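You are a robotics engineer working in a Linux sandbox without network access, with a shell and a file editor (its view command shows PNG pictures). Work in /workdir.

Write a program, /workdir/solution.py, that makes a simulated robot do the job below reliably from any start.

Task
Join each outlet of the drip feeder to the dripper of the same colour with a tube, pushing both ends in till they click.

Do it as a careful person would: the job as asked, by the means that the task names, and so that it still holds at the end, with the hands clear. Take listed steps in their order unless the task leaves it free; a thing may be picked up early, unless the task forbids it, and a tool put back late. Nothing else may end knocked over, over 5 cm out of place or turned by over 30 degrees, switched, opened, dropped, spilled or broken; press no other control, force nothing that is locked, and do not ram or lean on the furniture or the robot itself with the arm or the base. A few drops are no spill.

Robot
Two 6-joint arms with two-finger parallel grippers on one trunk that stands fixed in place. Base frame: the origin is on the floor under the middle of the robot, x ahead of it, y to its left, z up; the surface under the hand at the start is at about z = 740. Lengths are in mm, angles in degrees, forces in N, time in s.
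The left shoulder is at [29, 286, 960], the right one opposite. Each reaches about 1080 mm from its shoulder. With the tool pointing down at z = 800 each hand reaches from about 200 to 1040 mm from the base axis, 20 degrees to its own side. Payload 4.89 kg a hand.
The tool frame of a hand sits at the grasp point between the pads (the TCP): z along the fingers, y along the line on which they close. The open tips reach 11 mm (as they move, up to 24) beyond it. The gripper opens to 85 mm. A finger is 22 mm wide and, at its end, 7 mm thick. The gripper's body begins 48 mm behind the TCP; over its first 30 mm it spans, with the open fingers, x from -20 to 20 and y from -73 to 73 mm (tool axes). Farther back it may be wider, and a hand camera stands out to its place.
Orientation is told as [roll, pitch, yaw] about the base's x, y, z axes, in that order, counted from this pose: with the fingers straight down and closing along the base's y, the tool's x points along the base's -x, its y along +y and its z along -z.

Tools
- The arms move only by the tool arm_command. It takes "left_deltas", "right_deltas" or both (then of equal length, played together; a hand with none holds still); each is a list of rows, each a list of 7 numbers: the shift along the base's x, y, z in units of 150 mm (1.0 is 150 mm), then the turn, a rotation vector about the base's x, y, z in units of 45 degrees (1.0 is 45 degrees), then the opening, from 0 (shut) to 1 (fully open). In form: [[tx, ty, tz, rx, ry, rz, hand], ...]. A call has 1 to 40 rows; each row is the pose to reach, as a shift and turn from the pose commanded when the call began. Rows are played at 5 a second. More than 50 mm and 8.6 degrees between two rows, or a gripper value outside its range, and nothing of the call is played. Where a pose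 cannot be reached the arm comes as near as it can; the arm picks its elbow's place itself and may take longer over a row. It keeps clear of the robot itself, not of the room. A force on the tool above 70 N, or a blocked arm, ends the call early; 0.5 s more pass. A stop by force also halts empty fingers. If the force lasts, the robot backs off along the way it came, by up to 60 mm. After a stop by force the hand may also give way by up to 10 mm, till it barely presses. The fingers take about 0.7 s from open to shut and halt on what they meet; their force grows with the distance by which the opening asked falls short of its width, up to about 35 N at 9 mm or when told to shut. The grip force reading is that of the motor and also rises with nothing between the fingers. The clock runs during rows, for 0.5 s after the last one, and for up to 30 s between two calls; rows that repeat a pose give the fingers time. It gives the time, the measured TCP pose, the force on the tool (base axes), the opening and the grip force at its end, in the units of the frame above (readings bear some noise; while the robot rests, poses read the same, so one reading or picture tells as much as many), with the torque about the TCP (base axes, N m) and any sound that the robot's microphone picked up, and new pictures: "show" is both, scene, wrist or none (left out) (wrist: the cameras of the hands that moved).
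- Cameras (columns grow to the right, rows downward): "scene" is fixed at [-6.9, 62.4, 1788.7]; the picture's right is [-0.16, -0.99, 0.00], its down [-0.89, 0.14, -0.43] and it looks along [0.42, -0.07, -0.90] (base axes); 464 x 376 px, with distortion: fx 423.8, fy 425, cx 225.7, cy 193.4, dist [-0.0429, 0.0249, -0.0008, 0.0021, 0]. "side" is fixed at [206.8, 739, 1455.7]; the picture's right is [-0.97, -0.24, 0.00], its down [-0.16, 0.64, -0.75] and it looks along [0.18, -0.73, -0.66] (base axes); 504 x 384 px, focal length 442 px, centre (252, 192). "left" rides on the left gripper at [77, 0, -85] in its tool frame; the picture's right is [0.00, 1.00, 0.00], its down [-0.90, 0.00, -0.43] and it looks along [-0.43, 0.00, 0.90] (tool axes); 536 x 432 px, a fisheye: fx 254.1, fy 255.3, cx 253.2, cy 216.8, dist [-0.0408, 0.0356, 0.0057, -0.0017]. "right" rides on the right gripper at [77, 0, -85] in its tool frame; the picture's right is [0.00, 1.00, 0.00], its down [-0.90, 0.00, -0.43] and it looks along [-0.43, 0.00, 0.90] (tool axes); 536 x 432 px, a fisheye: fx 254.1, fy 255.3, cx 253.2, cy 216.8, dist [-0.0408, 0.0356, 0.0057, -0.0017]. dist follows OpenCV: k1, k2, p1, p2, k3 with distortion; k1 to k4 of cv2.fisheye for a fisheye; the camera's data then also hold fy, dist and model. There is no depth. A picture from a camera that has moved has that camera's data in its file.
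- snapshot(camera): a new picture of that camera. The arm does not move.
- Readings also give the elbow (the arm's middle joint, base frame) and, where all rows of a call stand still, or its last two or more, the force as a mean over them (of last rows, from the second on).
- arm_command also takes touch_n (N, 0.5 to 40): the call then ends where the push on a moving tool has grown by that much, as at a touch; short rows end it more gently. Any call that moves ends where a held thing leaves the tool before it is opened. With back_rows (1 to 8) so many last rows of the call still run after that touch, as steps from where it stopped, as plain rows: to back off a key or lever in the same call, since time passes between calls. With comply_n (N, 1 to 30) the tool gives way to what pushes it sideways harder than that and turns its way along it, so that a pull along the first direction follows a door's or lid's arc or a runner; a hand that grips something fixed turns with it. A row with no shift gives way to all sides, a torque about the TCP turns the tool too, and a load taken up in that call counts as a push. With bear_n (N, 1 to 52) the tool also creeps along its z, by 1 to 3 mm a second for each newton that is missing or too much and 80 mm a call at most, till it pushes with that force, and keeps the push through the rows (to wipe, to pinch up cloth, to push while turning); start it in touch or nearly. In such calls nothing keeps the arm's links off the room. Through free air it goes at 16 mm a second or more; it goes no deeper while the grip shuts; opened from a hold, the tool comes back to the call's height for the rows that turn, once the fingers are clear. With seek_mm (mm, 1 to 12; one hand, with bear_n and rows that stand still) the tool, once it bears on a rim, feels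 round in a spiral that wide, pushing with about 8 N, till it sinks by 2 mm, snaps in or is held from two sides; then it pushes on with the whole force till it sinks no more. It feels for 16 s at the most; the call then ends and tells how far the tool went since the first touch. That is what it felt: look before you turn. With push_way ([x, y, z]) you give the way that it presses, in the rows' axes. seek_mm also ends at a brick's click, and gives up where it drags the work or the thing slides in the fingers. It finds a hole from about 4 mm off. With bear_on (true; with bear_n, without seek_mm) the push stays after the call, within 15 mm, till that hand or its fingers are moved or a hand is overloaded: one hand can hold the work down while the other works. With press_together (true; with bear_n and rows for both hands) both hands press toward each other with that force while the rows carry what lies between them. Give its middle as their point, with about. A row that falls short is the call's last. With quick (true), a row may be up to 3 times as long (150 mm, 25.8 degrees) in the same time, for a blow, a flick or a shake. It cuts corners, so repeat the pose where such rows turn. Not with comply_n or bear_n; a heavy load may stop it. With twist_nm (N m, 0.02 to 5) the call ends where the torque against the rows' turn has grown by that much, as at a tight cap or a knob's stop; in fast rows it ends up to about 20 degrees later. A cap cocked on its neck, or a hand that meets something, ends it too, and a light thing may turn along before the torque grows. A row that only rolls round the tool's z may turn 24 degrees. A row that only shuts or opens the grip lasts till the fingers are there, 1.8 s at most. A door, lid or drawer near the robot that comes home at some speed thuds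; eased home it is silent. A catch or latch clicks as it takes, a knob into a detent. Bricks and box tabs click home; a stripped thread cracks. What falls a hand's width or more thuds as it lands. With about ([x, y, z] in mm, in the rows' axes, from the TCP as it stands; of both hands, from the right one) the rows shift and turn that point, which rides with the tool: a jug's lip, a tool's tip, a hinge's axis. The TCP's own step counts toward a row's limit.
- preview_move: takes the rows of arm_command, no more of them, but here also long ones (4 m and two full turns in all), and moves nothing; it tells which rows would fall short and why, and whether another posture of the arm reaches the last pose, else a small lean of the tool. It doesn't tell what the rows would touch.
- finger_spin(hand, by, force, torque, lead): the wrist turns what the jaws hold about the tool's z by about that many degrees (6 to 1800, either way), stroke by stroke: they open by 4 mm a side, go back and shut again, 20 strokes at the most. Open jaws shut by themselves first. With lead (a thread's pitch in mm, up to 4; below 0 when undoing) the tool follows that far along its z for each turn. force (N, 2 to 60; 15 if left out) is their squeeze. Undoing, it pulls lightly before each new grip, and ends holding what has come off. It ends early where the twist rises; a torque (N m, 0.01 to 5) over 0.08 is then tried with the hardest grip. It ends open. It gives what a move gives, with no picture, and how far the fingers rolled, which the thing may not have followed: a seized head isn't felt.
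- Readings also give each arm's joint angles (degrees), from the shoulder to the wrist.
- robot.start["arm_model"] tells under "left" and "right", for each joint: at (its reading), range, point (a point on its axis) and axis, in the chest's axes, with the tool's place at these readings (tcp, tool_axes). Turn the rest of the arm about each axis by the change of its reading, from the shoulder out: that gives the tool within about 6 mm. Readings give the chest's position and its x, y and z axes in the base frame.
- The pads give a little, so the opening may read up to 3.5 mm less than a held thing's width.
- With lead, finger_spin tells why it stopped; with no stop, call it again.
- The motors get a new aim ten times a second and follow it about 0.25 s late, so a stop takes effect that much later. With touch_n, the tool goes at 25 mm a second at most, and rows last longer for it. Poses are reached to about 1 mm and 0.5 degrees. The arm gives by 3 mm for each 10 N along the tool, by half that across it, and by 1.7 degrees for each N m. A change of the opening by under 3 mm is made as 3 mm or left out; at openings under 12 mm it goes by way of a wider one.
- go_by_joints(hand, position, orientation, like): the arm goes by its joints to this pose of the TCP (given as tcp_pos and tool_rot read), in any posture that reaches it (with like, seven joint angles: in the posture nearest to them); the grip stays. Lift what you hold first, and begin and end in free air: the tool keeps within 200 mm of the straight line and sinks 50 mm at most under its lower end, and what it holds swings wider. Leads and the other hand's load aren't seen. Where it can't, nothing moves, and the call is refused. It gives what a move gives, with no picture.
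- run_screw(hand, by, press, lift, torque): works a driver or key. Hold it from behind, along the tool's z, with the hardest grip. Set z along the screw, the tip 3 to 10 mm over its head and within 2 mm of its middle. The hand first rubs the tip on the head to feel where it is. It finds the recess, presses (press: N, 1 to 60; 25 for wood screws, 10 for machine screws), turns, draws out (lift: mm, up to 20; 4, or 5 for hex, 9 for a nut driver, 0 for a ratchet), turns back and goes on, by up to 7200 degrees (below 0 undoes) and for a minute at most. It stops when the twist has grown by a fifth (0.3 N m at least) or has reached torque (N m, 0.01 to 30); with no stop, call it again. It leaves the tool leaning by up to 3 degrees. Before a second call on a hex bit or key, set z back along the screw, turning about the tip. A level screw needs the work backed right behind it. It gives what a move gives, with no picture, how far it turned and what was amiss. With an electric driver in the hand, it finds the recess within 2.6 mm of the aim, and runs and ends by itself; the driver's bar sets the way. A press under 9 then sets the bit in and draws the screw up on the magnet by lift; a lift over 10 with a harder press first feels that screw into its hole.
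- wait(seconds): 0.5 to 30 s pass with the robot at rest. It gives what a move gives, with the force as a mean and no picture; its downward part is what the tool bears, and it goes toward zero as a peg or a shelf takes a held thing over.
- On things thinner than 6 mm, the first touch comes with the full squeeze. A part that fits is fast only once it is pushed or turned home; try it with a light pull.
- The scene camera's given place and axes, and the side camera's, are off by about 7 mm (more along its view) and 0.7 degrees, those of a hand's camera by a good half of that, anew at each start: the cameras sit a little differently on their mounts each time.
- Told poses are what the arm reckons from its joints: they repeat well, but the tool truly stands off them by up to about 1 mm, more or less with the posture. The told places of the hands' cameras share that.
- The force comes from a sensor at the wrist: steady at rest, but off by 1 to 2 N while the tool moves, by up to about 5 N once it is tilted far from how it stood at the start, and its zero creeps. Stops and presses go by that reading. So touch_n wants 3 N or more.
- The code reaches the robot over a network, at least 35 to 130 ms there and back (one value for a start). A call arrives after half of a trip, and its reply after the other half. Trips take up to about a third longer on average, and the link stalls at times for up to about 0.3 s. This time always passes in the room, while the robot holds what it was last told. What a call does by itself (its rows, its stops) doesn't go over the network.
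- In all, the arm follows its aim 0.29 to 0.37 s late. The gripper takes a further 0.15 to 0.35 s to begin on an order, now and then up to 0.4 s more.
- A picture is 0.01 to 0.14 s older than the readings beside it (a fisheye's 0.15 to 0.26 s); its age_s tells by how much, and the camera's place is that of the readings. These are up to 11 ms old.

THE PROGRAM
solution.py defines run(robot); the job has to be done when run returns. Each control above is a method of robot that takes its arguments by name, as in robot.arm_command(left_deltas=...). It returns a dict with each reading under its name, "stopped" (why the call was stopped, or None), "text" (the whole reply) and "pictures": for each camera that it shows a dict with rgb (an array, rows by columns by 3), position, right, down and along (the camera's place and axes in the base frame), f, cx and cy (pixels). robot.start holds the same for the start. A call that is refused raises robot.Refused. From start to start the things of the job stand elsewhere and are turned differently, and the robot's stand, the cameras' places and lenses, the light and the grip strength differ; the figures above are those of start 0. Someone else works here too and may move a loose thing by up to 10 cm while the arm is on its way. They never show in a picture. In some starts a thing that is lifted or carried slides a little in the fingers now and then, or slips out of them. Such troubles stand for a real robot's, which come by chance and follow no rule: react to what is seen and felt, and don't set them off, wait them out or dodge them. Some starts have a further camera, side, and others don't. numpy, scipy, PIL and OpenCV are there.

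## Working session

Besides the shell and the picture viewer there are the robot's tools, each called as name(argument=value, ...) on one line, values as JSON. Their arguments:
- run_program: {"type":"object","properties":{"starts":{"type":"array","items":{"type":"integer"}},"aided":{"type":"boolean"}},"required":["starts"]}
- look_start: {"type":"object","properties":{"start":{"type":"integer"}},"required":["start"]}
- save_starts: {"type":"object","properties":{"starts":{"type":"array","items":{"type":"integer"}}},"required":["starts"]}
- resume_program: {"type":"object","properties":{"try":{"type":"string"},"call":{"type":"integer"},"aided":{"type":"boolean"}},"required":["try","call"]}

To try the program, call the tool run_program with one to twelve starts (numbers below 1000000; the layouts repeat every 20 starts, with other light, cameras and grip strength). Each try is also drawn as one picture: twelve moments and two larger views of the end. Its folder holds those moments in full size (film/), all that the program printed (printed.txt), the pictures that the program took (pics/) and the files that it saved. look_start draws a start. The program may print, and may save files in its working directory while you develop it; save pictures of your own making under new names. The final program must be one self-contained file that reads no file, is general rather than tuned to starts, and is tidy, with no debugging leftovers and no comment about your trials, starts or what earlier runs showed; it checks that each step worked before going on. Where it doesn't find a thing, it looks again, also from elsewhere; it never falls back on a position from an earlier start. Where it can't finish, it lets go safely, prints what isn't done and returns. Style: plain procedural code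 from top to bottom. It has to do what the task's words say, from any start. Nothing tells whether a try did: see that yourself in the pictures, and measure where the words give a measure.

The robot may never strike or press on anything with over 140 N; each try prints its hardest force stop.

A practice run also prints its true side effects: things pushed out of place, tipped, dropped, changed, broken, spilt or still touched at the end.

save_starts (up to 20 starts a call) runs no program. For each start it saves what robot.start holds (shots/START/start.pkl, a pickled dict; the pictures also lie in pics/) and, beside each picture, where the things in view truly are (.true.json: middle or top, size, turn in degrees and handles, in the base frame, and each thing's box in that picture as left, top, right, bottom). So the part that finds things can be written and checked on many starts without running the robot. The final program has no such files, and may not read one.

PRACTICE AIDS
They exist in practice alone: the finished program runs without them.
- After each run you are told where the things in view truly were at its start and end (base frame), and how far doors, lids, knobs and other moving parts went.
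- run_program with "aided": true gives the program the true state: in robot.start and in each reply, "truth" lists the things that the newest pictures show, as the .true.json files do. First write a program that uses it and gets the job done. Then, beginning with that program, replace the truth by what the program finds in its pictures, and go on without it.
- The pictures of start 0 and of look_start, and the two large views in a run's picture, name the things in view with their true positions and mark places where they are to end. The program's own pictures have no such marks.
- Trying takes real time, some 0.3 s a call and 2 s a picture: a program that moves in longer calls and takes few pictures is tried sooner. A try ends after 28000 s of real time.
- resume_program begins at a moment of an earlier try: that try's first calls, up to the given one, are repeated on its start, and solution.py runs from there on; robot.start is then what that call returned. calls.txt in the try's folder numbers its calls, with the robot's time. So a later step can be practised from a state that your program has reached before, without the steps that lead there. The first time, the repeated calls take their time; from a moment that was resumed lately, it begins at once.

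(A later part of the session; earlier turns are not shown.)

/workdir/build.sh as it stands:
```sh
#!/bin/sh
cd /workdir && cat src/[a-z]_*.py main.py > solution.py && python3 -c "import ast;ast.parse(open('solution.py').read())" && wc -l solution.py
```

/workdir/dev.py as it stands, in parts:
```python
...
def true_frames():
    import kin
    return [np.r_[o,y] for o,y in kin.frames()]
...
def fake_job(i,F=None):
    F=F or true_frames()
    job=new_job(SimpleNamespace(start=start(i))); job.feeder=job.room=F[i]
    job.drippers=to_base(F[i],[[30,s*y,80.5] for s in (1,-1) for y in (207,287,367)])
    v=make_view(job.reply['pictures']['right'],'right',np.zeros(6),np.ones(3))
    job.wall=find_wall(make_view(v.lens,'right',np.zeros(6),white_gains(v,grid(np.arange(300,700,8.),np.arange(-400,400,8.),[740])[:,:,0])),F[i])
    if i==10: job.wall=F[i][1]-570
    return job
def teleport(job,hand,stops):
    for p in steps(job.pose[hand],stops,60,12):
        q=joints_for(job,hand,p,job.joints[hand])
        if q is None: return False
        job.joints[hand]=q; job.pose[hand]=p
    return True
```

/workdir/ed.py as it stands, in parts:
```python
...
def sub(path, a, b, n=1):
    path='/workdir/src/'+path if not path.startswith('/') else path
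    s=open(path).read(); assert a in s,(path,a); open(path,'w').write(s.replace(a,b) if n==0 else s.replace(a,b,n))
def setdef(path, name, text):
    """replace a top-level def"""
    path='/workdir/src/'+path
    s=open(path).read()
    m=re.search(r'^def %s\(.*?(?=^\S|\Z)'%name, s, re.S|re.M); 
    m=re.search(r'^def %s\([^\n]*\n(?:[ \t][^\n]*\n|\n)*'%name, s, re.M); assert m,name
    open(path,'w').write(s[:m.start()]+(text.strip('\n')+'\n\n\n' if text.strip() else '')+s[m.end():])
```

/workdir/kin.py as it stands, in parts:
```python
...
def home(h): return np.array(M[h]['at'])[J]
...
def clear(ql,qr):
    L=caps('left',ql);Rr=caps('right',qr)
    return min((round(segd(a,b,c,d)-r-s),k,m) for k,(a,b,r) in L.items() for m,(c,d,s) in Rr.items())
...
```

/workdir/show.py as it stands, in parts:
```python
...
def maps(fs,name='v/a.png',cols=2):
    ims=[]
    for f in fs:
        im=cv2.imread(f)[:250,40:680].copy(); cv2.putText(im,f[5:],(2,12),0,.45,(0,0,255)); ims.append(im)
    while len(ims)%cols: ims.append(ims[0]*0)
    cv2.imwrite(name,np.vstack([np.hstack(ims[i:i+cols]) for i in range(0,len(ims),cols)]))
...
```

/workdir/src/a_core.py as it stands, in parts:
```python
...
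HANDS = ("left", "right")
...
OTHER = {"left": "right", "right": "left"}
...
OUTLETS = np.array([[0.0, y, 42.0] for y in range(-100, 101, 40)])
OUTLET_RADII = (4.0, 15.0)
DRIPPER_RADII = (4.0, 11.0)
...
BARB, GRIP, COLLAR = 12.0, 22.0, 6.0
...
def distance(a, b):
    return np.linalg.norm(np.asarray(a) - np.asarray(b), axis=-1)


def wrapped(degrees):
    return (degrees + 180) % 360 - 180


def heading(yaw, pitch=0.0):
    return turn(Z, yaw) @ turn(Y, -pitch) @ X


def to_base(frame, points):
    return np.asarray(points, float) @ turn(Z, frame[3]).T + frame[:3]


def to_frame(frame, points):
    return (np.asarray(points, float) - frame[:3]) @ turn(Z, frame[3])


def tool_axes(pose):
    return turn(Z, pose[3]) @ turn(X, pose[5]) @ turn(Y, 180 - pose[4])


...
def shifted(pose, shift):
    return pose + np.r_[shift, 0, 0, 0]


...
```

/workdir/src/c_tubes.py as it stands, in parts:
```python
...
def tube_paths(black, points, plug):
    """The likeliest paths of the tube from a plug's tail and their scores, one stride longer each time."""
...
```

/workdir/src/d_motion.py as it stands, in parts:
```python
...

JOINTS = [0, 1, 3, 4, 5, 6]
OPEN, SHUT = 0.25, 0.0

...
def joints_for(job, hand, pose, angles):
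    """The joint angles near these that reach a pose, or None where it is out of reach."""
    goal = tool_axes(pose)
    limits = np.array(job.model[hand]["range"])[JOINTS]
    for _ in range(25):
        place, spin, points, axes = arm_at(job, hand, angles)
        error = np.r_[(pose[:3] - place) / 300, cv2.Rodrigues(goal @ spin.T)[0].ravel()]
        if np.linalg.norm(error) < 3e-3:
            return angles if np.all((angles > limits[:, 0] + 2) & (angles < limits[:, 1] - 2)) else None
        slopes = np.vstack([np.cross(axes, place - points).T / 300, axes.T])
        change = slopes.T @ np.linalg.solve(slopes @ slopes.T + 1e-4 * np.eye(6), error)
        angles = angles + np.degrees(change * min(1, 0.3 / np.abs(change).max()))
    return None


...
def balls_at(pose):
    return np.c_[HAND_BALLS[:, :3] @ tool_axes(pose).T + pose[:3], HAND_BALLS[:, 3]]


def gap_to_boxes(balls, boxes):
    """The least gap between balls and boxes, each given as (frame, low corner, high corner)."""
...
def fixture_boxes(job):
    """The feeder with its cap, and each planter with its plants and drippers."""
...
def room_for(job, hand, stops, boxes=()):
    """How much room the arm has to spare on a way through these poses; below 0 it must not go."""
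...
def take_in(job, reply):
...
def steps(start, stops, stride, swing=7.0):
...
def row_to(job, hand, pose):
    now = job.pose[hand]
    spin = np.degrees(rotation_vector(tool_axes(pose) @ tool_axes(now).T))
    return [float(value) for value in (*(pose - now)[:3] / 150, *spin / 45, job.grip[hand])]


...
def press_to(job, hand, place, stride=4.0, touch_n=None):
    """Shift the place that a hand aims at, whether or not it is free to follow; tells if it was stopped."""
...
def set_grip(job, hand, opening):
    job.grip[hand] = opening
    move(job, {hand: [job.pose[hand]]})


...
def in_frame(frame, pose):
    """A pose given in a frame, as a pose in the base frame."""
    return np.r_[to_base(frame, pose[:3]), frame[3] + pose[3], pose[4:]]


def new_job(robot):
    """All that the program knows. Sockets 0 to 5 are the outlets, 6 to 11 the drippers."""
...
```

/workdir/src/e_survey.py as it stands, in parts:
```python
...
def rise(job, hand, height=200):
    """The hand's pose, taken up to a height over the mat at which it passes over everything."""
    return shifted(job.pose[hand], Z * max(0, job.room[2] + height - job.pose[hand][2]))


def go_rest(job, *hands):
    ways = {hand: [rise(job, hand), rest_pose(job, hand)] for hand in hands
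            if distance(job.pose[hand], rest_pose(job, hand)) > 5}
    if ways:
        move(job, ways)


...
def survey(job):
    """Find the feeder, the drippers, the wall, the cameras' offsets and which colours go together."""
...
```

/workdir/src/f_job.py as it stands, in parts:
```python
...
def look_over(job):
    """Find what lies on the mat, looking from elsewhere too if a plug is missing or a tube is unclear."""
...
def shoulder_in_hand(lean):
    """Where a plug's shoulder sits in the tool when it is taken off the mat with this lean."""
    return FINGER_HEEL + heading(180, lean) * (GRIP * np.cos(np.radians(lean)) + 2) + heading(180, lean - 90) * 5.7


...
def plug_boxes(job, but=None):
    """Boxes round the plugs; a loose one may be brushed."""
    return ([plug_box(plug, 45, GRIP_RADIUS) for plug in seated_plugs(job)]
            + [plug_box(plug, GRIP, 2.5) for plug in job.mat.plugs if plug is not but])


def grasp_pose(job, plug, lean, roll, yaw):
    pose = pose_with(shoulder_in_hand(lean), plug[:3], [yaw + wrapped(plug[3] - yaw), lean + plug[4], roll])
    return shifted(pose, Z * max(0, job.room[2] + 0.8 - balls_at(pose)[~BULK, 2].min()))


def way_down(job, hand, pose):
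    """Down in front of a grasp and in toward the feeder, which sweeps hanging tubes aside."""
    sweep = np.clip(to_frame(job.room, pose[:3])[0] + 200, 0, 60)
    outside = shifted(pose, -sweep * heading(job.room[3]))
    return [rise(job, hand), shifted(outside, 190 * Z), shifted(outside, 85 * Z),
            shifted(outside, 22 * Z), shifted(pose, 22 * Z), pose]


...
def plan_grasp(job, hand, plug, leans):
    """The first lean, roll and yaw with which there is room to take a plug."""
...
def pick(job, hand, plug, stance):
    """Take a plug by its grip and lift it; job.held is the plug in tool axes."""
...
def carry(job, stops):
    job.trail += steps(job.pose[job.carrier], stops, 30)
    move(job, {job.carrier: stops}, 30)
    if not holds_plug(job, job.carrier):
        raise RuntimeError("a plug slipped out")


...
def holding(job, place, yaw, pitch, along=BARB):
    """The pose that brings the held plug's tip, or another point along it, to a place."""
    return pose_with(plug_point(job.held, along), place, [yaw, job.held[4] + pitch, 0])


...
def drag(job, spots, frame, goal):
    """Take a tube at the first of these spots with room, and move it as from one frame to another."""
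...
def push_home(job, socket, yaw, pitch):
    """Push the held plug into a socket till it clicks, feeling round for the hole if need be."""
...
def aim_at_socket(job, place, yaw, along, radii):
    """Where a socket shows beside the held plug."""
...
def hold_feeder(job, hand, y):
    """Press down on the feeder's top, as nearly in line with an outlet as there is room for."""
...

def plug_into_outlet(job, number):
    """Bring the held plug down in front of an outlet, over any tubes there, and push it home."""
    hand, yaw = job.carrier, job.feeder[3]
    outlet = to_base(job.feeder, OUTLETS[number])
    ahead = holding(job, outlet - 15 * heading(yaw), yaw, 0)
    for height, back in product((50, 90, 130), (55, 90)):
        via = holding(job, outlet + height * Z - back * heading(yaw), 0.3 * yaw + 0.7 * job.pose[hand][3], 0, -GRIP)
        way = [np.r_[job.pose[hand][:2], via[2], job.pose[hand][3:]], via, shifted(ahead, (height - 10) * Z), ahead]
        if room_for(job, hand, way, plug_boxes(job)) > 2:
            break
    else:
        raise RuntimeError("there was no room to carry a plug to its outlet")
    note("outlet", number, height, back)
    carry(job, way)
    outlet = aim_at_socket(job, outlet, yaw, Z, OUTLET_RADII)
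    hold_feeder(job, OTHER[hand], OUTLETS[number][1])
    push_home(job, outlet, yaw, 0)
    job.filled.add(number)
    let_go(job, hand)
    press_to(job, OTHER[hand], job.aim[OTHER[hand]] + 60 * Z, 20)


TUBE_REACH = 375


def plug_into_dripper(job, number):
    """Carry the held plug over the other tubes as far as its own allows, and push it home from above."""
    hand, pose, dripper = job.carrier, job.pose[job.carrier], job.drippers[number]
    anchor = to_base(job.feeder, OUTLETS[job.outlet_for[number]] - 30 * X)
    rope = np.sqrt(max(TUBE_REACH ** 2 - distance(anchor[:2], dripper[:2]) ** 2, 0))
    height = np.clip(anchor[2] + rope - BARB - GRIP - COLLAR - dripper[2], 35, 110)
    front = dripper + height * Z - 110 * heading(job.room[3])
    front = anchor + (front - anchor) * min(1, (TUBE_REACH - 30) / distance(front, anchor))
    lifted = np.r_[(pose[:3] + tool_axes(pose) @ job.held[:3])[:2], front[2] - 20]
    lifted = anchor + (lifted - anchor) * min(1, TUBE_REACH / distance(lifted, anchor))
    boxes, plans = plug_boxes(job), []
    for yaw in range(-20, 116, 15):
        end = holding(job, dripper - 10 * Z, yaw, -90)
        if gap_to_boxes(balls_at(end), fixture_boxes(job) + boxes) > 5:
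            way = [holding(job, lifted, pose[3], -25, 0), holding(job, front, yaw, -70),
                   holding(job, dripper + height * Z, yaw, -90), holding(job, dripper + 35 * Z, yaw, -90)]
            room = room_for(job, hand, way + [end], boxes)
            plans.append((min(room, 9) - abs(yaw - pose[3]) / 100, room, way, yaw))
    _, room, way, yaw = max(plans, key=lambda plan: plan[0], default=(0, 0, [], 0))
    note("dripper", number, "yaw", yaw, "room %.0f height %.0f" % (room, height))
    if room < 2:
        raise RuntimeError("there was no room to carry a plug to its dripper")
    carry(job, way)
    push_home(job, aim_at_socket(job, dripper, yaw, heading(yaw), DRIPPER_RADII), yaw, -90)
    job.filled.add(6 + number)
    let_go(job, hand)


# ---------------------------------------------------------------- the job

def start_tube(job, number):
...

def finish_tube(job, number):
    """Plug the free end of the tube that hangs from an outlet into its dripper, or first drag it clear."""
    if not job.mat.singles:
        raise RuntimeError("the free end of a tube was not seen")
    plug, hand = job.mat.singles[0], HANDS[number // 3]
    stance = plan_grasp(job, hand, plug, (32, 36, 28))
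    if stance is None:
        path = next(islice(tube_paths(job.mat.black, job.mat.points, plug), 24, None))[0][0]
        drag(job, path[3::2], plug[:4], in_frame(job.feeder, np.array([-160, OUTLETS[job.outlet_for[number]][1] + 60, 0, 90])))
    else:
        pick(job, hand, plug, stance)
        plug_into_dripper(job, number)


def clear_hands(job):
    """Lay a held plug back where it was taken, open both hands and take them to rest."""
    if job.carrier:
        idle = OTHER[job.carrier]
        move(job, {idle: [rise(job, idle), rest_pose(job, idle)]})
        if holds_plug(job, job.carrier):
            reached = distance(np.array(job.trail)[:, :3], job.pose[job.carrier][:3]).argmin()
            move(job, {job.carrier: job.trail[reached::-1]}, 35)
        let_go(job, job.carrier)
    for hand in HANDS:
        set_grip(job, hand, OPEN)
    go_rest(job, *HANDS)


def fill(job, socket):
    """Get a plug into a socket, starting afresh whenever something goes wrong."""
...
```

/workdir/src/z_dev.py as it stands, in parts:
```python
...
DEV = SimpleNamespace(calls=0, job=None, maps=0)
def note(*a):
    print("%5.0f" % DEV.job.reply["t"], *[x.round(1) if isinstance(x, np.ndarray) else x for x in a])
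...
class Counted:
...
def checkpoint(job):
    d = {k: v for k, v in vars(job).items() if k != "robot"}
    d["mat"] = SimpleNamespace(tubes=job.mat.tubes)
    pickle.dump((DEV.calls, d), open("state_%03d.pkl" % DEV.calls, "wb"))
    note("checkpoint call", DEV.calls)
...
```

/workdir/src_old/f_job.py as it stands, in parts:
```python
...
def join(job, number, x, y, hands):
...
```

```bash
cd /workdir && ls runs && ls runs/015_start0 && cat dev.py w2.py x1.py x2.py show.py ed.py lint.py
```

```text
002_start0
003_start0
004_start0
004_start20
005_start0
006_start0
006_start7
007_start0
008_start0
008_start2
009_start0
009_start2
010_start0
011_start0
012_start2
013_start1
013_start11
013_start12
013_start14
013_start3
013_start4
013_start5
013_start6
013_start8
013_start9
014_start0
014_start2
015_start0
015_start2
calls.txt
film
film.png
map_0068.png
map_0120.png
map_0162.png
map_0208.png
map_0249.png
map_0298.png
map_0342.png
map_0389.png
map_0416.png
map_0441.png
pics
printed.txt
solution.py
state_043.pkl
state_076.pkl
state_104.pkl
state_137.pkl
state_164.pkl
state_197.pkl
state_225.pkl
state_257.pkl
state_274.pkl
state_290.pkl
import glob, json, pickle, sys
import numpy as np, cv2
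exec(''.join(open(f).read() for f in sorted(glob.glob('/workdir/src/[a-y]_*.py'))))
def pic(f):
    c=json.load(open(f[:-4]+'.json')); c['rgb']=cv2.imread(f)[:,:,::-1].copy(); return c
def start(i): return pickle.load(open(f'/workdir/shots/{i}/start.pkl','rb'))
def true_frames():
    import kin
    return [np.r_[o,y] for o,y in kin.frames()]
def save(name,ims,cols=1,sc=1):
    ims=[np.clip(i,0,255).astype(np.uint8) for i in ims]
    ims=[i if i.ndim==3 else np.dstack([i]*3) for i in ims]
    h=max(i.shape[0] for i in ims); w=max(i.shape[1] for i in ims)
    ims=[np.pad(i,((0,h-i.shape[0]+2),(0,w-i.shape[1]+2),(0,0))) for i in ims]
    while len(ims)%cols: ims.append(ims[0]*0)
    im=np.vstack([np.hstack(ims[i:i+cols]) for i in range(0,len(ims),cols)])
    cv2.imwrite(name,cv2.resize(im[:,:,::-1],None,fx=sc,fy=sc,interpolation=cv2.INTER_CUBIC if sc>=1 else cv2.INTER_AREA))
def fake_job(i,F=None):
    F=F or true_frames()
    job=new_job(SimpleNamespace(start=start(i))); job.feeder=job.room=F[i]
    job.drippers=to_base(F[i],[[30,s*y,80.5] for s in (1,-1) for y in (207,287,367)])
    v=make_view(job.reply['pictures']['right'],'right',np.zeros(6),np.ones(3))
    job.wall=find_wall(make_view(v.lens,'right',np.zeros(6),white_gains(v,grid(np.arange(300,700,8.),np.arange(-400,400,8.),[740])[:,:,0])),F[i])
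    if i==10: job.wall=F[i][1]-570
    return job
def teleport(job,hand,stops):
    for p in steps(job.pose[hand],stops,60,12):
        q=joints_for(job,hand,p,job.joints[hand])
        if q is None: return False
        job.joints[hand]=q; job.pose[hand]=p
    return True
from dev import *
CAM_AXES=np.array([[0,1,0],[-0.9,0,-0.43],[-0.43,0,0.9]]); CAM_AXES=unit(CAM_AXES)
def jobof(run):
    return SimpleNamespace(**pickle.load(open(sorted(glob.glob(f'runs/{run}/state_*.pkl'))[0],'rb'))[1])
def own_view(job,f):
    hand=f.split('_')[-1][:-4]
    v=make_view(pic(f),hand,job.offsets[hand],job.gains[hand])
    # tool pose from the told camera
    r0=job.reply
    p0=start(0)['pictures'][hand]; s0=start(0)
    A=Rotation.from_euler('xyz',s0[hand+'_tool_rot'],degrees=True).as_matrix()@np.diag([-1,1,-1])
    ax=np.array([p0['right'],p0['down'],p0['along']])@A; pl=(np.array(p0['position'])-s0[hand+'_tcp_pos'])@A
    T=np.linalg.solve(v.told[1],ax)  # base<-tool
    tcp=v.told[0]-T@pl
    return SimpleNamespace(lens=v.lens,rgb=v.rgb,place=(v.place-tcp)@T,axes=v.axes@T,T=T,tcp=tcp,full=v)
def heldpics(run):
    job=jobof(run); out=[]
    for f in sorted(glob.glob(f'runs/{run}/pics/*_left.png')+glob.glob(f'runs/{run}/pics/*_right.png')):
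        o=own_view(job,f)
        u,v=project(o,[-2,0,24]).astype(int)
        a=greens(o)[0][v-12:v+6,u-5:u+6]
        if np.median(a)>0.15 and o.tcp[2]<900 and o.tcp[2]>790: out.append((f,o))
    return out
if __name__=='__main__':
    ims=[]
    for run in ('009_start0','009_start2','010_start0','012_start2'):
        for f,o in heldpics(run):
            tilt=np.degrees(np.arccos(-o.T[2,2]))
            if tilt<45 and o.tcp[2]>830: continue
            u,v=project(o,[-2,0,24]).astype(int)
            s=np.s_[v-40:v+55,u-22:u+22]
            r,g,b=cv2.split(cv2.GaussianBlur(o.rgb,(0,0),0.7))
            a=(g-r)/(g+r+.05); c=(g-b)/(g+b+.05)
            im=np.hstack([255*np.clip(o.rgb[s],0,1)**.7,np.dstack([128+400*a[s]]*3),np.dstack([128+600*c[s]]*3)])
            im=cv2.resize(im,None,fx=2.1,fy=2.1,interpolation=cv2.INTER_NEAREST).clip(0,255).astype(np.uint8)
            cv2.putText(im,run[1:3]+' '+f.split('/')[-1][:5],(2,14),0,.5,(255,0,0),1); ims.append(im)
    print(len(ims)); save('v/a.png',ims[:24],5)
def timed(run):
    import re
    ts=[float(t) for t in re.findall(r'([\d.]+) s snapshot',open(f'runs/{run}/calls.txt').read())]
    fs=[f for f in sorted(glob.glob(f'runs/{run}/pics/*.png')) if '/000_' not in f]
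    n=min(len(ts),len(fs))
    return [(t,f) for t,f in zip(ts[-n:],fs[-n:]) if 'scene' not in f and 'side' not in f]
from w2 import *
import dev,time
job=SimpleNamespace(**pickle.load(open('runs/014_start0/state_106.pkl','rb'))[1])
job.mat=SimpleNamespace(tubes=[]); job.dragged=False
fs=[f for t,f in timed('014_start0') if 153<t<160]; print(fs)
views=[own_view(job,f).full for f in fs[:2]]
dev.show_map=lambda *a:None; dev.note=print; dev.local=lambda j,p: np.r_[to_frame(j.room,p[:3]),p[3]-j.room[3]].round(1)
t=time.time(); job.mat=sort_plugs(job,views); print(time.time()-t,job.mat.sure)
for a,b,p in job.mat.tubes: print(dev.local(job,a),dev.local(job,b),to_frame(job.room,np.r_[p[len(p)//2,:2],0]).round(),len(p))
def mv(job,ways,*a,**k):
    for h,s in ways.items():
        if not teleport(job,h,s): print('unreachable',h)
dev.move=mv
def sg(job,h,o): job.reply[h+'_width']=4.5
dev.set_grip=sg
go_rest(job,*HANDS)
job.mat.tubes=[t for t in job.mat.tubes if to_frame(job.room,t[0][:3])[1]>300]
t=time.time(); start_tube(job,5); print(time.time()-t)
from dev import *
import dev,copy
F=true_frames()
yaws=list(range(-165,196,15))
print('        ',' '.join('%4d'%y for y in yaws))
for num in range(6):
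  for i in (2,13,0,3,16,6):
    job=fake_job(i,F); job.mat=SimpleNamespace(plugs=[],tubes=[]); job.filled=set(range(12))-{6+num}
    for h in HANDS: teleport(job,h,[rest_pose(job,h)])
    hand=HANDS[num//3]; job.held=np.r_[shoulder_in_hand(32),180,32]
    d=job.drippers[num]; boxes=plug_boxes(job)
    p0=in_frame(job.feeder,np.array([-150,SIDE[hand]*100,120,90,7,0.])); teleport(job,hand,[p0])
    out=[]
    for yaw in yaws:
        end=holding(job,d-10*Z,yaw,-90)
        way=[holding(job,d+110*Z-110*X,yaw,-70),holding(job,d+(110 if num%3<2 else 55)*Z,yaw,-90),end]
        g=gap_to_boxes(balls_at(end),fixture_boxes(job)+boxes)
        if g<2: out.append('   .'); continue
        r=room_for(job,hand,way,boxes)
        if r<-99: out.append('   u'); continue
        q=job.joints[hand]; el=999
        for p in steps(job.pose[hand],way,60,12): q=joints_for(job,hand,p,q); el=min(el,q[2])
        out.append('%3d%s'%(r,'e' if el<25 else ' '))
    print(num,'L%-5d'%i,' '.join(out))
import sys,re,cv2,glob,numpy as np
# compact log
def compact(run,t0=0):
    out=[];push=[]
    for l in open(f'runs/{run}/printed.txt'):
        l=l.rstrip()
        if l.startswith('....') or ' survey ' in l or 'drippers [[' in l: continue
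        m=re.match(r'\s*(\d+) +(.*)',l)
        if m and int(m[1])<t0: continue
        b=m[2] if m else l
        p=re.match(r'push (\S+) (\S+) depth (\S+) load (\S+) .* (True|False)',b)
        if p:
            key=f'({float(p[1]):g},{float(p[2]):g})'
            if not push or push[-1][0]!=key: push.append([key])
            push[-1].append(f'{p[3]}/{float(p[4]):.0f}'+('!' if p[5]=='True' else '')); continue
        if push: out.append('     push '+' '.join(' '.join(x) for x in push)); push=[]
        b=re.sub(r'\s+',' ',b).replace('[ ','[').replace('-0. ','0 ').replace('. ',' ').replace(', ',' ')
        if m and (re.match(r'(fit|near|down|grip|in hand|socket|hold|checkpoint)',b)) and out: out[-1]+=' | '+b
        else: out.append((m[1]+' ' if m else '')+b)
    return out
def maps(fs,name='v/a.png',cols=2):
    ims=[]
    for f in fs:
        im=cv2.imread(f)[:250,40:680].copy(); cv2.putText(im,f[5:],(2,12),0,.45,(0,0,255)); ims.append(im)
    while len(ims)%cols: ims.append(ims[0]*0)
    cv2.imwrite(name,np.vstack([np.hstack(ims[i:i+cols]) for i in range(0,len(ims),cols)]))
if __name__=='__main__':
    print('\n'.join(compact(sys.argv[1],int(sys.argv[2]) if len(sys.argv)>2 else 0)))
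import re
def sub(path, a, b, n=1):
    path='/workdir/src/'+path if not path.startswith('/') else path
    s=open(path).read(); assert a in s,(path,a); open(path,'w').write(s.replace(a,b) if n==0 else s.replace(a,b,n))
def setdef(path, name, text):
    """replace a top-level def"""
    path='/workdir/src/'+path
    s=open(path).read()
    m=re.search(r'^def %s\(.*?(?=^\S|\Z)'%name, s, re.S|re.M); 
    m=re.search(r'^def %s\([^\n]*\n(?:[ \t][^\n]*\n|\n)*'%name, s, re.M); assert m,name
    open(path,'w').write(s[:m.start()]+(text.strip('\n')+'\n\n\n' if text.strip() else '')+s[m.end():])
import ast,builtins,sys,symtable
src=open(sys.argv[1] if len(sys.argv)>1 else 'solution.py').read()
top=symtable.symtable(src,'s','exec')
defined={s.get_name() for s in top.get_symbols() if s.is_assigned() or s.is_imported() or s.is_namespace()}|set(dir(builtins))
used=set()
def walk(t):
    for s in t.get_symbols():
        if s.is_referenced() and (s.is_global() or t is top):
            used.add(s.get_name())
            if s.get_name() not in defined: print('undefined',s.get_name(),'in',t.get_name())
    for c in t.get_children(): walk(c)
walk(top)
print('unused:',sorted(defined-used-set(dir(builtins))))
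tree=ast.parse(src)
for f in ast.walk(tree):
    if isinstance(f,ast.FunctionDef):
        names=[n for n in ast.walk(f) if isinstance(n,ast.Name)]
        st={n.id for n in names if isinstance(n.ctx,ast.Store)}|{a.arg for a in f.args.args}; ld={n.id for n in names if isinstance(n.ctx,ast.Load)}
        if st-ld-{'_'}: print('unused local',f.name,st-ld-{'_'})
```

View /workdir/start0/pics/000_scene.png

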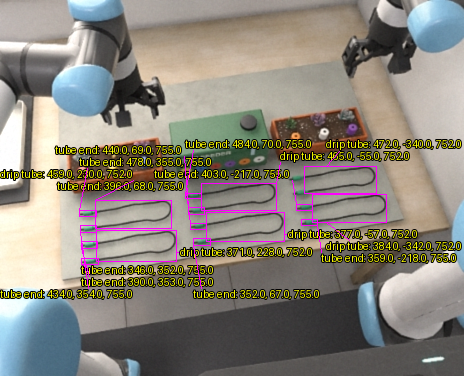

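```bash
cd /workdir && python3 show.py 015_start0 | cut -c1-420 && ls runs/015_start0/pics | tr '\n' ' ' && python3 -c "
from show import *
maps(sorted(glob.glob('runs/015_start0/map_*.png'))[:8])"
```

```text
56 checkpoint call 43
69 over 6 tubes sure 0.94 []
69 pick [-57.4 99.6 6.5 88.5 0.0] left 15 -10 90.0 | fit [-58.6 99.5 7.4 88.5 -4.3] match 0.90 | near [-58.0 100.7 6.5 88.7 -2.2] match 0.90 | down [0.4 0.4 0 -0.1 0.2 0.1] [-0.4 0 1 ] | grip 12.9 held [-12 0 26.5 180 15.2] y 0.7
88 outlet 3 50 55 | in hand [0 -0.8 0.5 0 2.1] tip 0.9 match 0.86 | socket [0 0.8 0.2] clarity 0.25 drift 0.8 | hold [-5 -9.2 41.3] [75 0 125.] -15 15
     push (0,0) 2.9/3 5.6/4 6.7/8 8.5/14 12.6/11! | checkpoint call 76
120 over 5 tubes sure 1.00 [[-103.0 78.2 6.5 81.0 0.0]]
120 pick [-103.0 78.2 6.5 81.0 0.0] left 32 0 82.5 | fit [-102.2 78.1 7.4 75.2 -4.2] match 0.87 | near [-101.8 79.2 6.8 75.8 -5.4] match 0.86 | down [0 0.4 0 0 -0.2 -0.1] [-1.8 -1 1.1] | grip 12.9 held [-9.3 0 29.8 180 31.8] y -0.1
136 dripper 2 yaw 70 room 10 height 54 | in hand [0 -0.8 0.4 0 0.2] tip 0.4 match 0.91 | socket [0.8 1.1 0 ] clarity 0.64 drift 0.8
     push (0,0) 1.4/4 3.8/6 6.2/10 7.7/17 12.1/12! | checkpoint call 104
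162 over 5 tubes sure 1.00 []
162 pick [-145.9 100.4 6.5 88.5 0.0] left 15 0 90.0 | fit [-146.2 100.2 7.7 88.9 -1.7] match 0.91 | near [-146.0 101.3 6.5 89.0 -2.1] match 0.91 | down [-0.1 -0.2 0.1 -0.1 -0.3 -0.1] [-0.4 0.1 0.2] | grip 13.3 held [-13.2 0 24.8 180 14.7] y -0.1
177 outlet 4 50 55 | in hand [0 -0.5 0.1 0 -1.3] tip -0.2 match 0.82 | socket [0 0.6 0.2] clarity 0.23 drift 0.5 | hold [-5.7 -9.6 40.2] [75 40 125.] -15 15
     push (0,0) 2.6/2 4.6/6 7.1/6 9.0/13 13.3/11! | checkpoint call 137
208 over 4 tubes sure 1.00 [[-198.1 167.8 6.5 88.5 0.0]]
208 pick [-198.1 167.8 6.5 88.5 0.0] left 32 0 90.0 | fit [-197.2 167.5 8.1 87.3 -1.9] match 0.86 | near [-197.3 167.7 7.3 87.6 -3.8] match 0.91 | down [-0.8 -0.5 1 0.1 0.1 0.3] [-2 -0.2 1.1] | grip 12.9 held [-9.5 0 31.1 180 32.1] y -1.1
226 dripper 0 yaw 70 room 11 height 110 | in hand [0 -0.5 0.1 0 -2 ] tip -0.3 match 0.67 | socket [1 0.1 0 ] clarity 0.70 drift 0.5
     push (0,0) 2.6/3 5.4/4 6.9/11 11.1/8! | checkpoint call 164
250 over 4 tubes sure 1.00 []
250 pick [-57.4 -185.5 6.5 88.5 0.0] right 15 0 90.0 | fit [-58.5 -185.9 7.7 88.7 -2.1] match 0.85 | near [-58.6 -185.7 6.8 89.0 -3.0] match 0.92 | down [0.2 0.1 1.1 0 0.3 -0.3] [0.9 0 0.1] | grip 12.9 held [-12.5 0 25.2 180 15.3] y 0.3
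266 outlet 0 50 55 | in hand [0 -1.1 -0.6 0 -0.4] tip -0.7 match 0.87 | socket [0 1.2 0.2] clarity 0.66 drift 1.1 | hold [-5.3 10.9 41.4] [75 -42 125.] -15 15
     push (0,0) 2.2/5 4.8/7 5.7/12 7.2/20 11.3/17! | checkpoint call 197
298 over 3 tubes sure 1.00 [[-148.2 -45.1 6.5 88.5 0.0]]
298 pick [-148.2 -45.1 6.5 88.5 0.0] right 32 0 90.0 | fit [-148.5 -43.7 6.3 89.6 -2.1] match 0.87 | near [-148.6 -43.4 6.0 89.9 -3.1] match 0.91 | down [-0.3 0 0.5 0.1 -0.1 -0.1] [2.3 0.6 -0.6] | grip 12.9 held [-9.4 0 30.4 180 31.9] y -0.4
315 dripper 4 yaw 100 room 10 height 110 | in hand [0 -0.6 1.6 0 -1.8] tip 1.2 match 0.80 | socket [-1.2 0.6 0 ] clarity 1.16 drift 0.6
     push (0,0) 2.2/2 4.1/6 6.3/7 7.9/13 12.1/11! | checkpoint call 225
342 over 3 tubes sure 1.00 []
342 pick [-153.5 -186.0 6.5 88.5 0.0] right 15 0 90.0 | fit [-154.9 -185.3 6.9 92.0 -1.0] match 0.84 | near [-155.0 -185.1 6.5 91.9 -1.0] match 0.92 | down [-0.2 0.1 0.3 0.1 -0.3 0.1] [1.1 0 -0.9] | grip 12.9 held [-12.9 0 24.7 180 14.7] y -0.2
357 outlet 1 50 55 | in hand [0 -0.6 0 0 1.1] tip 0.3 match 0.78 | socket [0 0.6 0.4] clarity 0.35 drift 0.6 | hold [-5.7 10.3 42.2] [75 -40 125.] -15 15
     push (0,0) 2.0/2 4.8/3 6.2/8 10.3/8! | checkpoint call 257
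389 over 2 tubes sure 1.00 [[-279.7 -70.3 6.5 133.5 0.0]]
389 pick [-279.7 -70.3 6.5 133.5 0.0] right 32 0 135.0 | fit [-286.1 -60.8 -22.8 133.4 -27.7] match 0.82 | near [-285.4 -62.3 -20.7 133.5 -27.6] match 0.85 | down [0.1 0 0.4 0.2 0.1 0 ] [0.6 -0.7 -0.3] | grip 0.0 held [-8.1 0 47.5 180 32.1] y -0.1
Trying again: the fingers missed a plug | checkpoint call 274
416 over 2 tubes sure 1.00 [[-278.3 -71.9 6.5 133.5 0.0]]
416 pick [-278.3 -71.9 6.5 133.5 0.0] right 32 0 135.0 | fit [-285.2 -62.3 -21.0 133.9 -28.5] match 0.81 | near [-285.6 -62.3 -20.8 134.3 -27.2] match 0.87 | down [0.4 -0.5 0.2 0 -0.3 0.2] [0.1 -1.5 0.2] | grip 0.0 held [-8.2 0 47 180 31.7] y -0.9
Trying again: the fingers missed a plug | checkpoint call 290
442 over 2 tubes sure 1.00 [[-279.7 -70.3 6.5 133.5 0.0]]
442 pick [-279.7 -70.3 6.5 133.5 0.0] right 32 0 135.0 | fit [-285.9 -61.4 -21.9 133.2 -27.6] match 0.83 | near [-285.8 -61.9 -21.1 133.9 -27.0] match 0.87 | down [0.3 -0.7 -0.6 0 0 0.2] [0.2 -0.3 0.5] | grip 0.0 held [-8.8 0 47 180 32 ] y -0.4
Trying again: the fingers missed a plug
ring handling of the above exception another exception occurred:

Traceback (most recent call last):
 File "solution.py" line 1223 in run
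 fill(job 6 + number)
 ~~~~^^^^^^^^^^^^^^^^^
 File "solution.py" line 1143 in fill
 dev_trouble()
 ~~~~~~~~~~~^^
 File "solution.py" line 1185 in dev_trouble
 if DEV.troubles > MAX_TROUBLES: raise SystemError("too many troubles")
 ^^^^^^^^^^^^^^^^^^^^^^^^^^^^^^^^^^^^^^
SystemError: too many troubles

456 filled [0 1 3 4 6 8 10]
000_left.json 000_left.png 000_right.json 000_right.png 000_scene.json 000_scene.png 000_side.json 000_side.png 002_left.json 002_left.png 004_right.json 004_right.png 009_left.json 009_left.png 013_right.json 013_right.png 016_left.json 016_left.png 020_left.json 020_left.png 023_left.json 023_left.png 027_left.json 027_left.png 031_left.json 031_left.png 036_right.json 036_right.png 039_right.json 039_right.png 043_right.json 043_right.png 047_right.json 047_right.png 051_right.json 051_right.png 056_left.json 056_left.png 058_right.json 058_right.png 059_scene.json 059_scene.png 063_left.json 063_left.png 066_left.json 066_left.png 074_left.json 074_left.png 096_left.json 096_left.png 098_right.json 098_right.png 099_scene.json 099_scene.png 103_left.json 103_left.png 106_left.json 106_left.png 114_left.json 114_left.png 129_left.json 129_left.png 131_right.json 131_right.png 132_scene.json 132_scene.png 135_left.json 135_left.png 139_left.json 139_left.png 146_left.json 146_left.png 166_left.json 166_left.png 168_right.json 168_right.png 169_scene.json 169_scene.png 172_left.json 172_left.png 175_left.json 175_left.png 182_left.json 182_left.png 196_left.json 196_left.png 198_right.json 198_right.png 199_scene.json 199_scene.png 202_right.json 202_right.png 205_right.json 205_right.png 212_right.json 212_right.png 232_left.json 232_left.png 234_right.json 234_right.png 235_scene.json 235_scene.png 238_right.json 238_right.png 241_right.json 241_right.png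 248_right.json 248_right.png 262_left.json 262_left.png 264_right.json 264_right.png 265_scene.json 265_scene.png 268_right.json 268_right.png 271_right.json 271_right.png 278_right.json 278_right.png 296_left.json 296_left.png 298_right.json 298_right.png 299_scene.json 299_scene.png 302_right.json 302_right.png 305_right.json 305_right.png 313_left.json 313_left.png 315_right.json 315_right.png 316_scene.json 316_scene.png 319_right.json 319_right.png 322_right.json 322_right.png 330_left.json 330_left.png 332_right.json 332_right.png 333_scene.json 333_scene.png 336_right.json 336_right.png 339_right.json 339_right.png 
```

View /workdir/v/a.png

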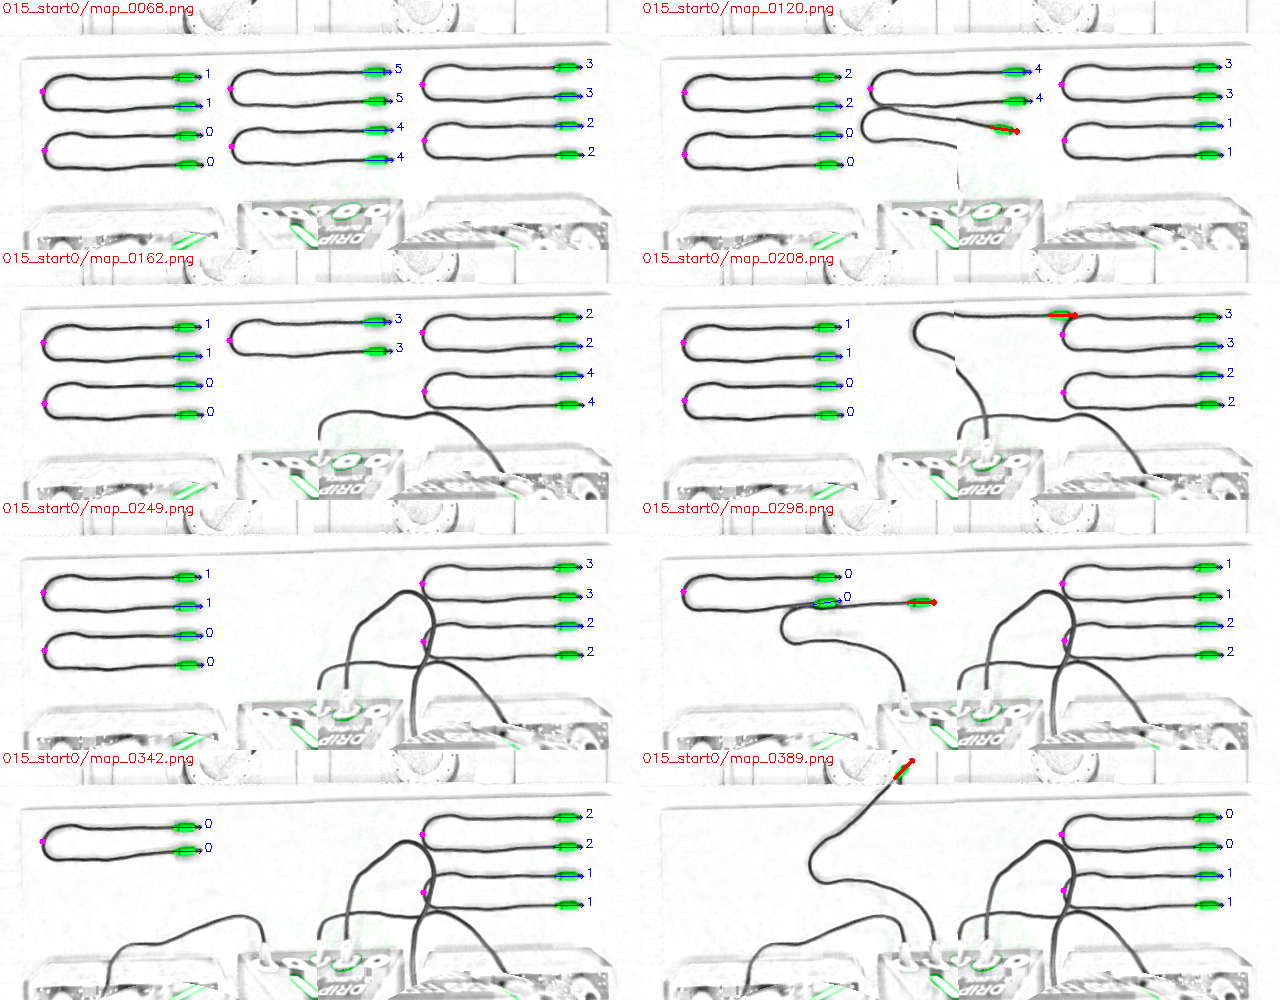

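```bash
cd /workdir && cp -r src src_015 && cat > p1.py <<'EOF'
from ed import *
# reach and falling short
sub('d_motion.py','''            return angles if np.all((angles > limits[:, 0] + 2) & (angles < limits[:, 1] - 2)) else None
''','''            within = np.all((angles > limits[:, 0] + 2) & (angles < limits[:, 1] - 2))
            return angles if within and angles[2] > LEAST_ELBOW else None
''')
sub('d_motion.py','JOINTS = [0, 1, 3, 4, 5, 6]\n','JOINTS, LEAST_ELBOW = [0, 1, 3, 4, 5, 6], 14\n')
setdef('d_motion.py','move','''
def move(job, ways, stride=45):
    """Take each hand through its list of poses; raise RuntimeError where one does not get there."""
    poses = {hand: steps(job.pose[hand], stops, stride) for hand, stops in ways.items()}
    count = max(map(len, poses.values()))
    for part in np.array_split(np.arange(count), -(-count // 24)):
        goals = {hand: [way[min(k, len(way) - 1)] for k in part] for hand, way in poses.items()}
        rows = {hand + "_deltas": [row_to(job, hand, goal) for goal in goals[hand]] for hand in ways}
        reply = take_in(job, job.robot.arm_command(**rows))
        job.aim.update({hand: job.pose[hand][:3] for hand in ways})
        if reply["stopped"]:
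            raise RuntimeError(f"a move was stopped: {reply['stopped']}")
        if any(distance(job.pose[hand][:3], goals[hand][-1][:3]) > 15 for hand in ways):
            note("short", reply["text"])
            raise RuntimeError("an arm fell short of its goal")
''')
setdef('e_survey.py','rise','''
def risen(job, pose):
    """A pose taken up, and more upright, to a height at which the hand passes over everything."""
    return np.r_[pose[:2], max(pose[2], job.room[2] + 200), pose[3], np.clip(pose[4], -30, 30), pose[5]]
''')
sub('e_survey.py','rise(job, hand)','risen(job, job.pose[hand])',0)
sub('f_job.py','rise(job, hand)','risen(job, job.pose[hand])',0)
sub('f_job.py','rise(job, idle)','risen(job, job.pose[idle])',0)
sub('f_job.py','(GRIP * np.cos(np.radians(lean)) + 2)','(GRIP * np.cos(np.radians(lean)) + 3.3)')
setdef('f_job.py','let_go','''
def backed_off(pose):
    return shifted(pose, -35 * tool_axes(pose)[:, 2])


def let_go(job, hand):
    job.carrier = None
    set_grip(job, hand, OPEN)
    move(job, {hand: [backed_off(job.pose[hand])]}, 20)
''')
setdef('f_job.py','plug_into_outlet','''
def plug_into_outlet(job, number):
    """Bring the held plug down in front of an outlet, over any tubes there, and push it home.

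    It first goes left, past the outlet: pulled on a slant, the tube would swing its other end off the table.
    """
    hand, yaw, pose = job.carrier, job.feeder[3], job.pose[job.carrier]
    outlet = to_base(job.feeder, OUTLETS[number])
    x, y, _ = to_frame(job.feeder, pose[:3] + tool_axes(pose) @ job.held[:3])
    past = shifted(pose, max(0, OUTLETS[number][1] - 0.7 * (x + 70) - y) * heading(yaw + 90))
    ahead = holding(job, outlet - 15 * heading(yaw), yaw, 0)
    for height, back in product((50, 90, 130), (55, 90)):
        via = holding(job, outlet + height * Z - back * heading(yaw), 0.3 * yaw + 0.7 * pose[3], 0, -GRIP)
        way = [past, np.r_[past[:2], via[2], past[3:]], via, shifted(ahead, (height - 10) * Z), ahead]
        if room_for(job, hand, way, plug_boxes(job)) > 2:
            break
    else:
        raise RuntimeError("there was no room to carry a plug to its outlet")
    note("outlet", number, height, back, "past %.0f" % distance(past, pose))
    carry(job, way)
    outlet = aim_at_socket(job, outlet, yaw, Z, OUTLET_RADII)
    hold_feeder(job, OTHER[hand], OUTLETS[number][1])
    push_home(job, outlet, yaw, 0)
    job.filled.add(number)
    let_go(job, hand)
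    press_to(job, OTHER[hand], job.aim[OTHER[hand]] + 60 * Z, 20)
''')
setdef('f_job.py','plug_into_dripper','''
def plug_into_dripper(job, number):
    """Carry the held plug round and over the other tubes as far as its own allows, and push it home from above."""
    hand, pose, dripper = job.carrier, job.pose[job.carrier], job.drippers[number]
    anchor = to_base(job.feeder, OUTLETS[job.outlet_for[number]] - 30 * X)
    rope = np.sqrt(max(TUBE_REACH ** 2 - distance(anchor[:2], dripper[:2]) ** 2, 0))
    height = np.clip(anchor[2] + rope - BARB - GRIP - COLLAR - dripper[2], 35, 110)
    lifted = np.r_[(pose[:3] + tool_axes(pose) @ job.held[:3])[:2], dripper[2] + height - 20]
    crowded = any(6 + other in job.filled for other in range(6) if other // 3 == number // 3)
    wide, front = (dripper + height * Z - out * heading(job.room[3]) for out in (240 if crowded else 130, 110))
    lifted, wide, front = (anchor + (place - anchor) * min(1, (TUBE_REACH - 30) / distance(place, anchor))
                           for place in (lifted, wide, front))
    boxes, plans = plug_boxes(job), []
    for yaw in np.arange(-30, 166, 7.5):
        end = holding(job, dripper - 10 * Z, yaw, -90)
        if gap_to_boxes(balls_at(end), fixture_boxes(job) + boxes) > 3:
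            way = [holding(job, lifted, pose[3], -25, 0), holding(job, wide, (pose[3] + yaw) / 2, -50),
                   holding(job, front, yaw, -70), holding(job, dripper + height * Z, yaw, -90),
                   holding(job, dripper + 35 * Z, yaw, -90)]
            room = room_for(job, hand, way + [end, backed_off(end), risen(job, backed_off(end))], boxes)
            plans.append((min(room, 9) - abs(yaw - pose[3]) / 100, room, way, yaw))
    _, room, way, yaw = max(plans, key=lambda plan: plan[0], default=(0, 0, [], 0))
    note("dripper", number, "yaw", yaw, "room %.0f height %.0f" % (room, height))
    if room < 2:
        raise RuntimeError("there was no room to carry a plug to its dripper")
    carry(job, way)
    push_home(job, aim_at_socket(job, dripper, yaw, heading(yaw), DRIPPER_RADII), yaw, -90)
    job.filled.add(6 + number)
    let_go(job, hand)
''')
setdef('f_job.py','start_tube','''
def tube_frame(tube):
    """The frame of an unused tube: between its plugs, with x pointing away from its bend."""
    a, b, path = tube
    middle = (a + b)[:3] / 2
    x, y = middle[:2] - path[len(path) // 2, :2]
    return np.r_[middle, np.degrees(np.arctan2(y, x))]


def start_tube(job, number):
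    """Plug an unused tube into an outlet, or first drag one to where that leaves its other end clear.

    A tube lies well when it is folded across the feeder's front with its plugs pointing left.
    """
    outlet = to_base(job.feeder, OUTLETS[number])
    goal = in_frame(job.room, np.array([-160, to_frame(job.room, outlet)[1] + 90, 0, 90]))
    tubes = [tube for tube in job.mat.tubes if tube[2] is not None]
    if not tubes:
        raise RuntimeError("no unused tube was seen")
    for tube in sorted(tubes, key=lambda tube: distance(tube[2][:, :2].mean(0), outlet[:2])):
        frame = tube_frame(tube)
        ahead, outward, _ = to_frame(goal, frame[:3])
        if job.dragged or (-300 < ahead < 60 and -100 < outward < 40 and abs(wrapped(frame[3] - goal[3])) < 35):
            plug = min(tube[:2], key=lambda end: to_frame(frame, end[:3])[1])
            hand = "left" if to_frame(job.room, plug[:3])[1] > -50 else "right"
            stance = plan_grasp(job, hand, plug, (15, 25, 8))
            if stance is not None:
                job.dragged = False
                pick(job, hand, plug, stance)
                return plug_into_outlet(job, number)
    tube = min(tubes, key=lambda tube: distance(tube_frame(tube)[:2], goal[:2]))
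    path = tube[2]
    drag(job, sorted(path, key=lambda spot: distance(spot[:2], path[len(path) // 2, :2]))[:20], tube_frame(tube), goal)
    job.dragged = True
''')
setdef('f_job.py','finish_tube','''
def finish_tube(job, number):
    """Plug the free end of the tube that hangs from an outlet into its dripper, or first drag it clear."""
    if not job.mat.singles:
        raise RuntimeError("the free end of a tube was not seen")
    plug, hand = job.mat.singles[0], HANDS[number // 3]
    stance = plan_grasp(job, hand, plug, (32, 36, 28)) if to_frame(job.room, plug[:3])[0] > -235 else None
    if stance is None:
        path = next(islice(tube_paths(job.mat.black, job.mat.points, plug), 30, None))[0][0]
        spots = [spot for spot in path[3::2] if to_frame(job.room, spot)[0] > -210]
        drag(job, spots, plug[:4], in_frame(job.feeder, np.array([-160, OUTLETS[job.outlet_for[number]][1] + 60, 0, 90])))
    else:
        pick(job, hand, plug, stance)
        plug_into_dripper(job, number)
''')
EOF
python3 p1.py && cat > main.py <<'EOF'
TRIES, MAX_TROUBLES = 4, 3
def run(robot):
    job = DEV.job = new_job(Counted(robot))
    order = (2, 0, 4, 3, 1, 5)
    try:
        survey(job)
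        checkpoint(job)
        for number in order:
            fill(job, job.outlet_for[number])
            fill(job, 6 + number)
        look_over(job)
    except Exception:
        print(traceback.format_exc()[-500:])
    print("." * 2500)
    note("filled", sorted(map(int, job.filled)))
EOF
./build.sh && python3 lint.py
cat > x3.py <<'EOF'
# offline walk through the whole job on every layout, with nominal tubes
from dev import *
import dev,time,sys
F=true_frames()
log=[]
dev.note=lambda *a: log.append(' '.join(str(np.round(x).astype(int).tolist()) if isinstance(x,np.ndarray) else str(x) for x in a))
def mv(job,ways,*a,**k):
    for h,s in ways.items():
        if not teleport(job,h,s): raise RuntimeError('unreachable '+h)
        job.aim[h]=job.pose[h][:3]
dev.move=mv
def sg(job,h,o): job.reply[h+'_width']=4.5 if job.tubegrip else 12.9
dev.set_grip=sg
dev.aim_at_socket=lambda job,place,*a: place
def ph(job,socket,yaw,pitch): mv(job,{job.carrier:[holding(job,socket+12*heading(yaw,pitch),yaw,pitch)]})
dev.push_home=ph
def pt(job,hand,place,*a,**k):
    if not k: 
        if place[2]<job.aim[hand][2]: return
        mv(job,{hand:[np.r_[place,job.pose[hand][3:]]]})
    job.f=50
dev.press_to=pt
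def fo(job,hand):
    f=job.f; job.f=0; return np.array([0,0,f])
dev.force_on=fo
def pk(job,hand,plug,stance):
    dev.note('pick',to_frame(job.room,plug[:3]),hand,*np.round(stance))
    job.mat.plugs=[o for o in job.mat.plugs if o is not plug]
    pose=grasp_pose(job,plug,*stance); mv(job,{hand:way_down(job,hand,pose)})
    sg(job,hand,0); job.held=np.r_[(plug[:3]-pose[:3])@tool_axes(pose),180,stance[0]]; job.carrier=hand; job.trail=[]
    dev.carry(job,[shifted(pose,25*Z)])
dev.pick=pk
def tube(f,x,y):
    P=lambda x,y: np.r_[to_base(f,[x,y,6.5]),f[3]+90,0]
    pts=[(x+22,y-28-6*k,-90) for k in range(30)]+[(x+22*np.cos(a),y-206-22*np.sin(a),-90-np.degrees(a)) for a in np.linspace(0,np.pi,12)]+[(x-22,y-206+6*k,90) for k in range(30)]
    return (P(x+22,y),P(x-22,y),np.array([np.r_[to_base(f,[a,b,0])[:2],np.radians(c+f[3])] for a,b,c in pts]))
def walk(i):
    job=fake_job(i,F); f=F[i]; job.f=0; job.outlet_for=np.array([4,5,3,1,0,2])
    tubes=[tube(f,x,y) for x in (-80,-168) for y in (385,100,-186)]
    def setmat(singles=()):
        job.mat=SimpleNamespace(tubes=list(tubes),singles=list(singles),plugs=[p for t in tubes for p in t[:2]]+list(singles)); go_rest(job,*HANDS)
    second={2:(-103,78),0:(-198,168),4:(-148,-45),3:(-198,50),1:(-185,210),5:(-170,90)}
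    for n,k in zip((2,0,4,3,1,5),(1,3,1,2,1,0)):
        o=job.outlet_for[n]; job.tubegrip=n in (1,5); setmat()
        if job.tubegrip:
            start_tube(job,o); job.tubegrip=False
            tubes[k]=tube(f,-160,OUTLETS[o][1]+90); setmat()
        start_tube(job,o); del tubes[k]
        setmat([np.r_[to_base(f,[*second[n],6.5]),f[3]+90,0]])
        finish_tube(job,n)
    go_rest(job,*HANDS)
if __name__=='__main__':
  for i in map(int,sys.argv[1:]):
    log.clear(); t=time.time()
    try: walk(i); ok='ok'
    except RuntimeError as e: ok='FAIL '+str(e)
    print(i,ok,'%.0fs'%(time.time()-t),' | '.join(l for l in log if len(sys.argv)<3 or l.startswith(('dripper','drag')) or l is log[-1]).replace('dripper ','d').replace(' height ','/').replace(' room ','/').replace(' yaw ',' '))
EOF
python3 x3.py 0; nproc
```

```text
1253 solution.py
unused: ['at_height', 'restore', 'run', 'time', 'truth_held']
unused local truth_near {'job'}
0 FAIL the feeder's top was not felt 12s pick [-58, 100, 6] left 15.0 -10.0 91.0 | outlet 3 50 55 past 0 |   hold [0, 0, 0] [75, 0, 125] -15 15 | pick [-103, 78, 6] left 32.0 0.0 91.0 | d2 90.0/12/50 | pick [-146, 100, 6] left 15.0 0.0 91.0 | outlet 4 50 55 past 13
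2
```

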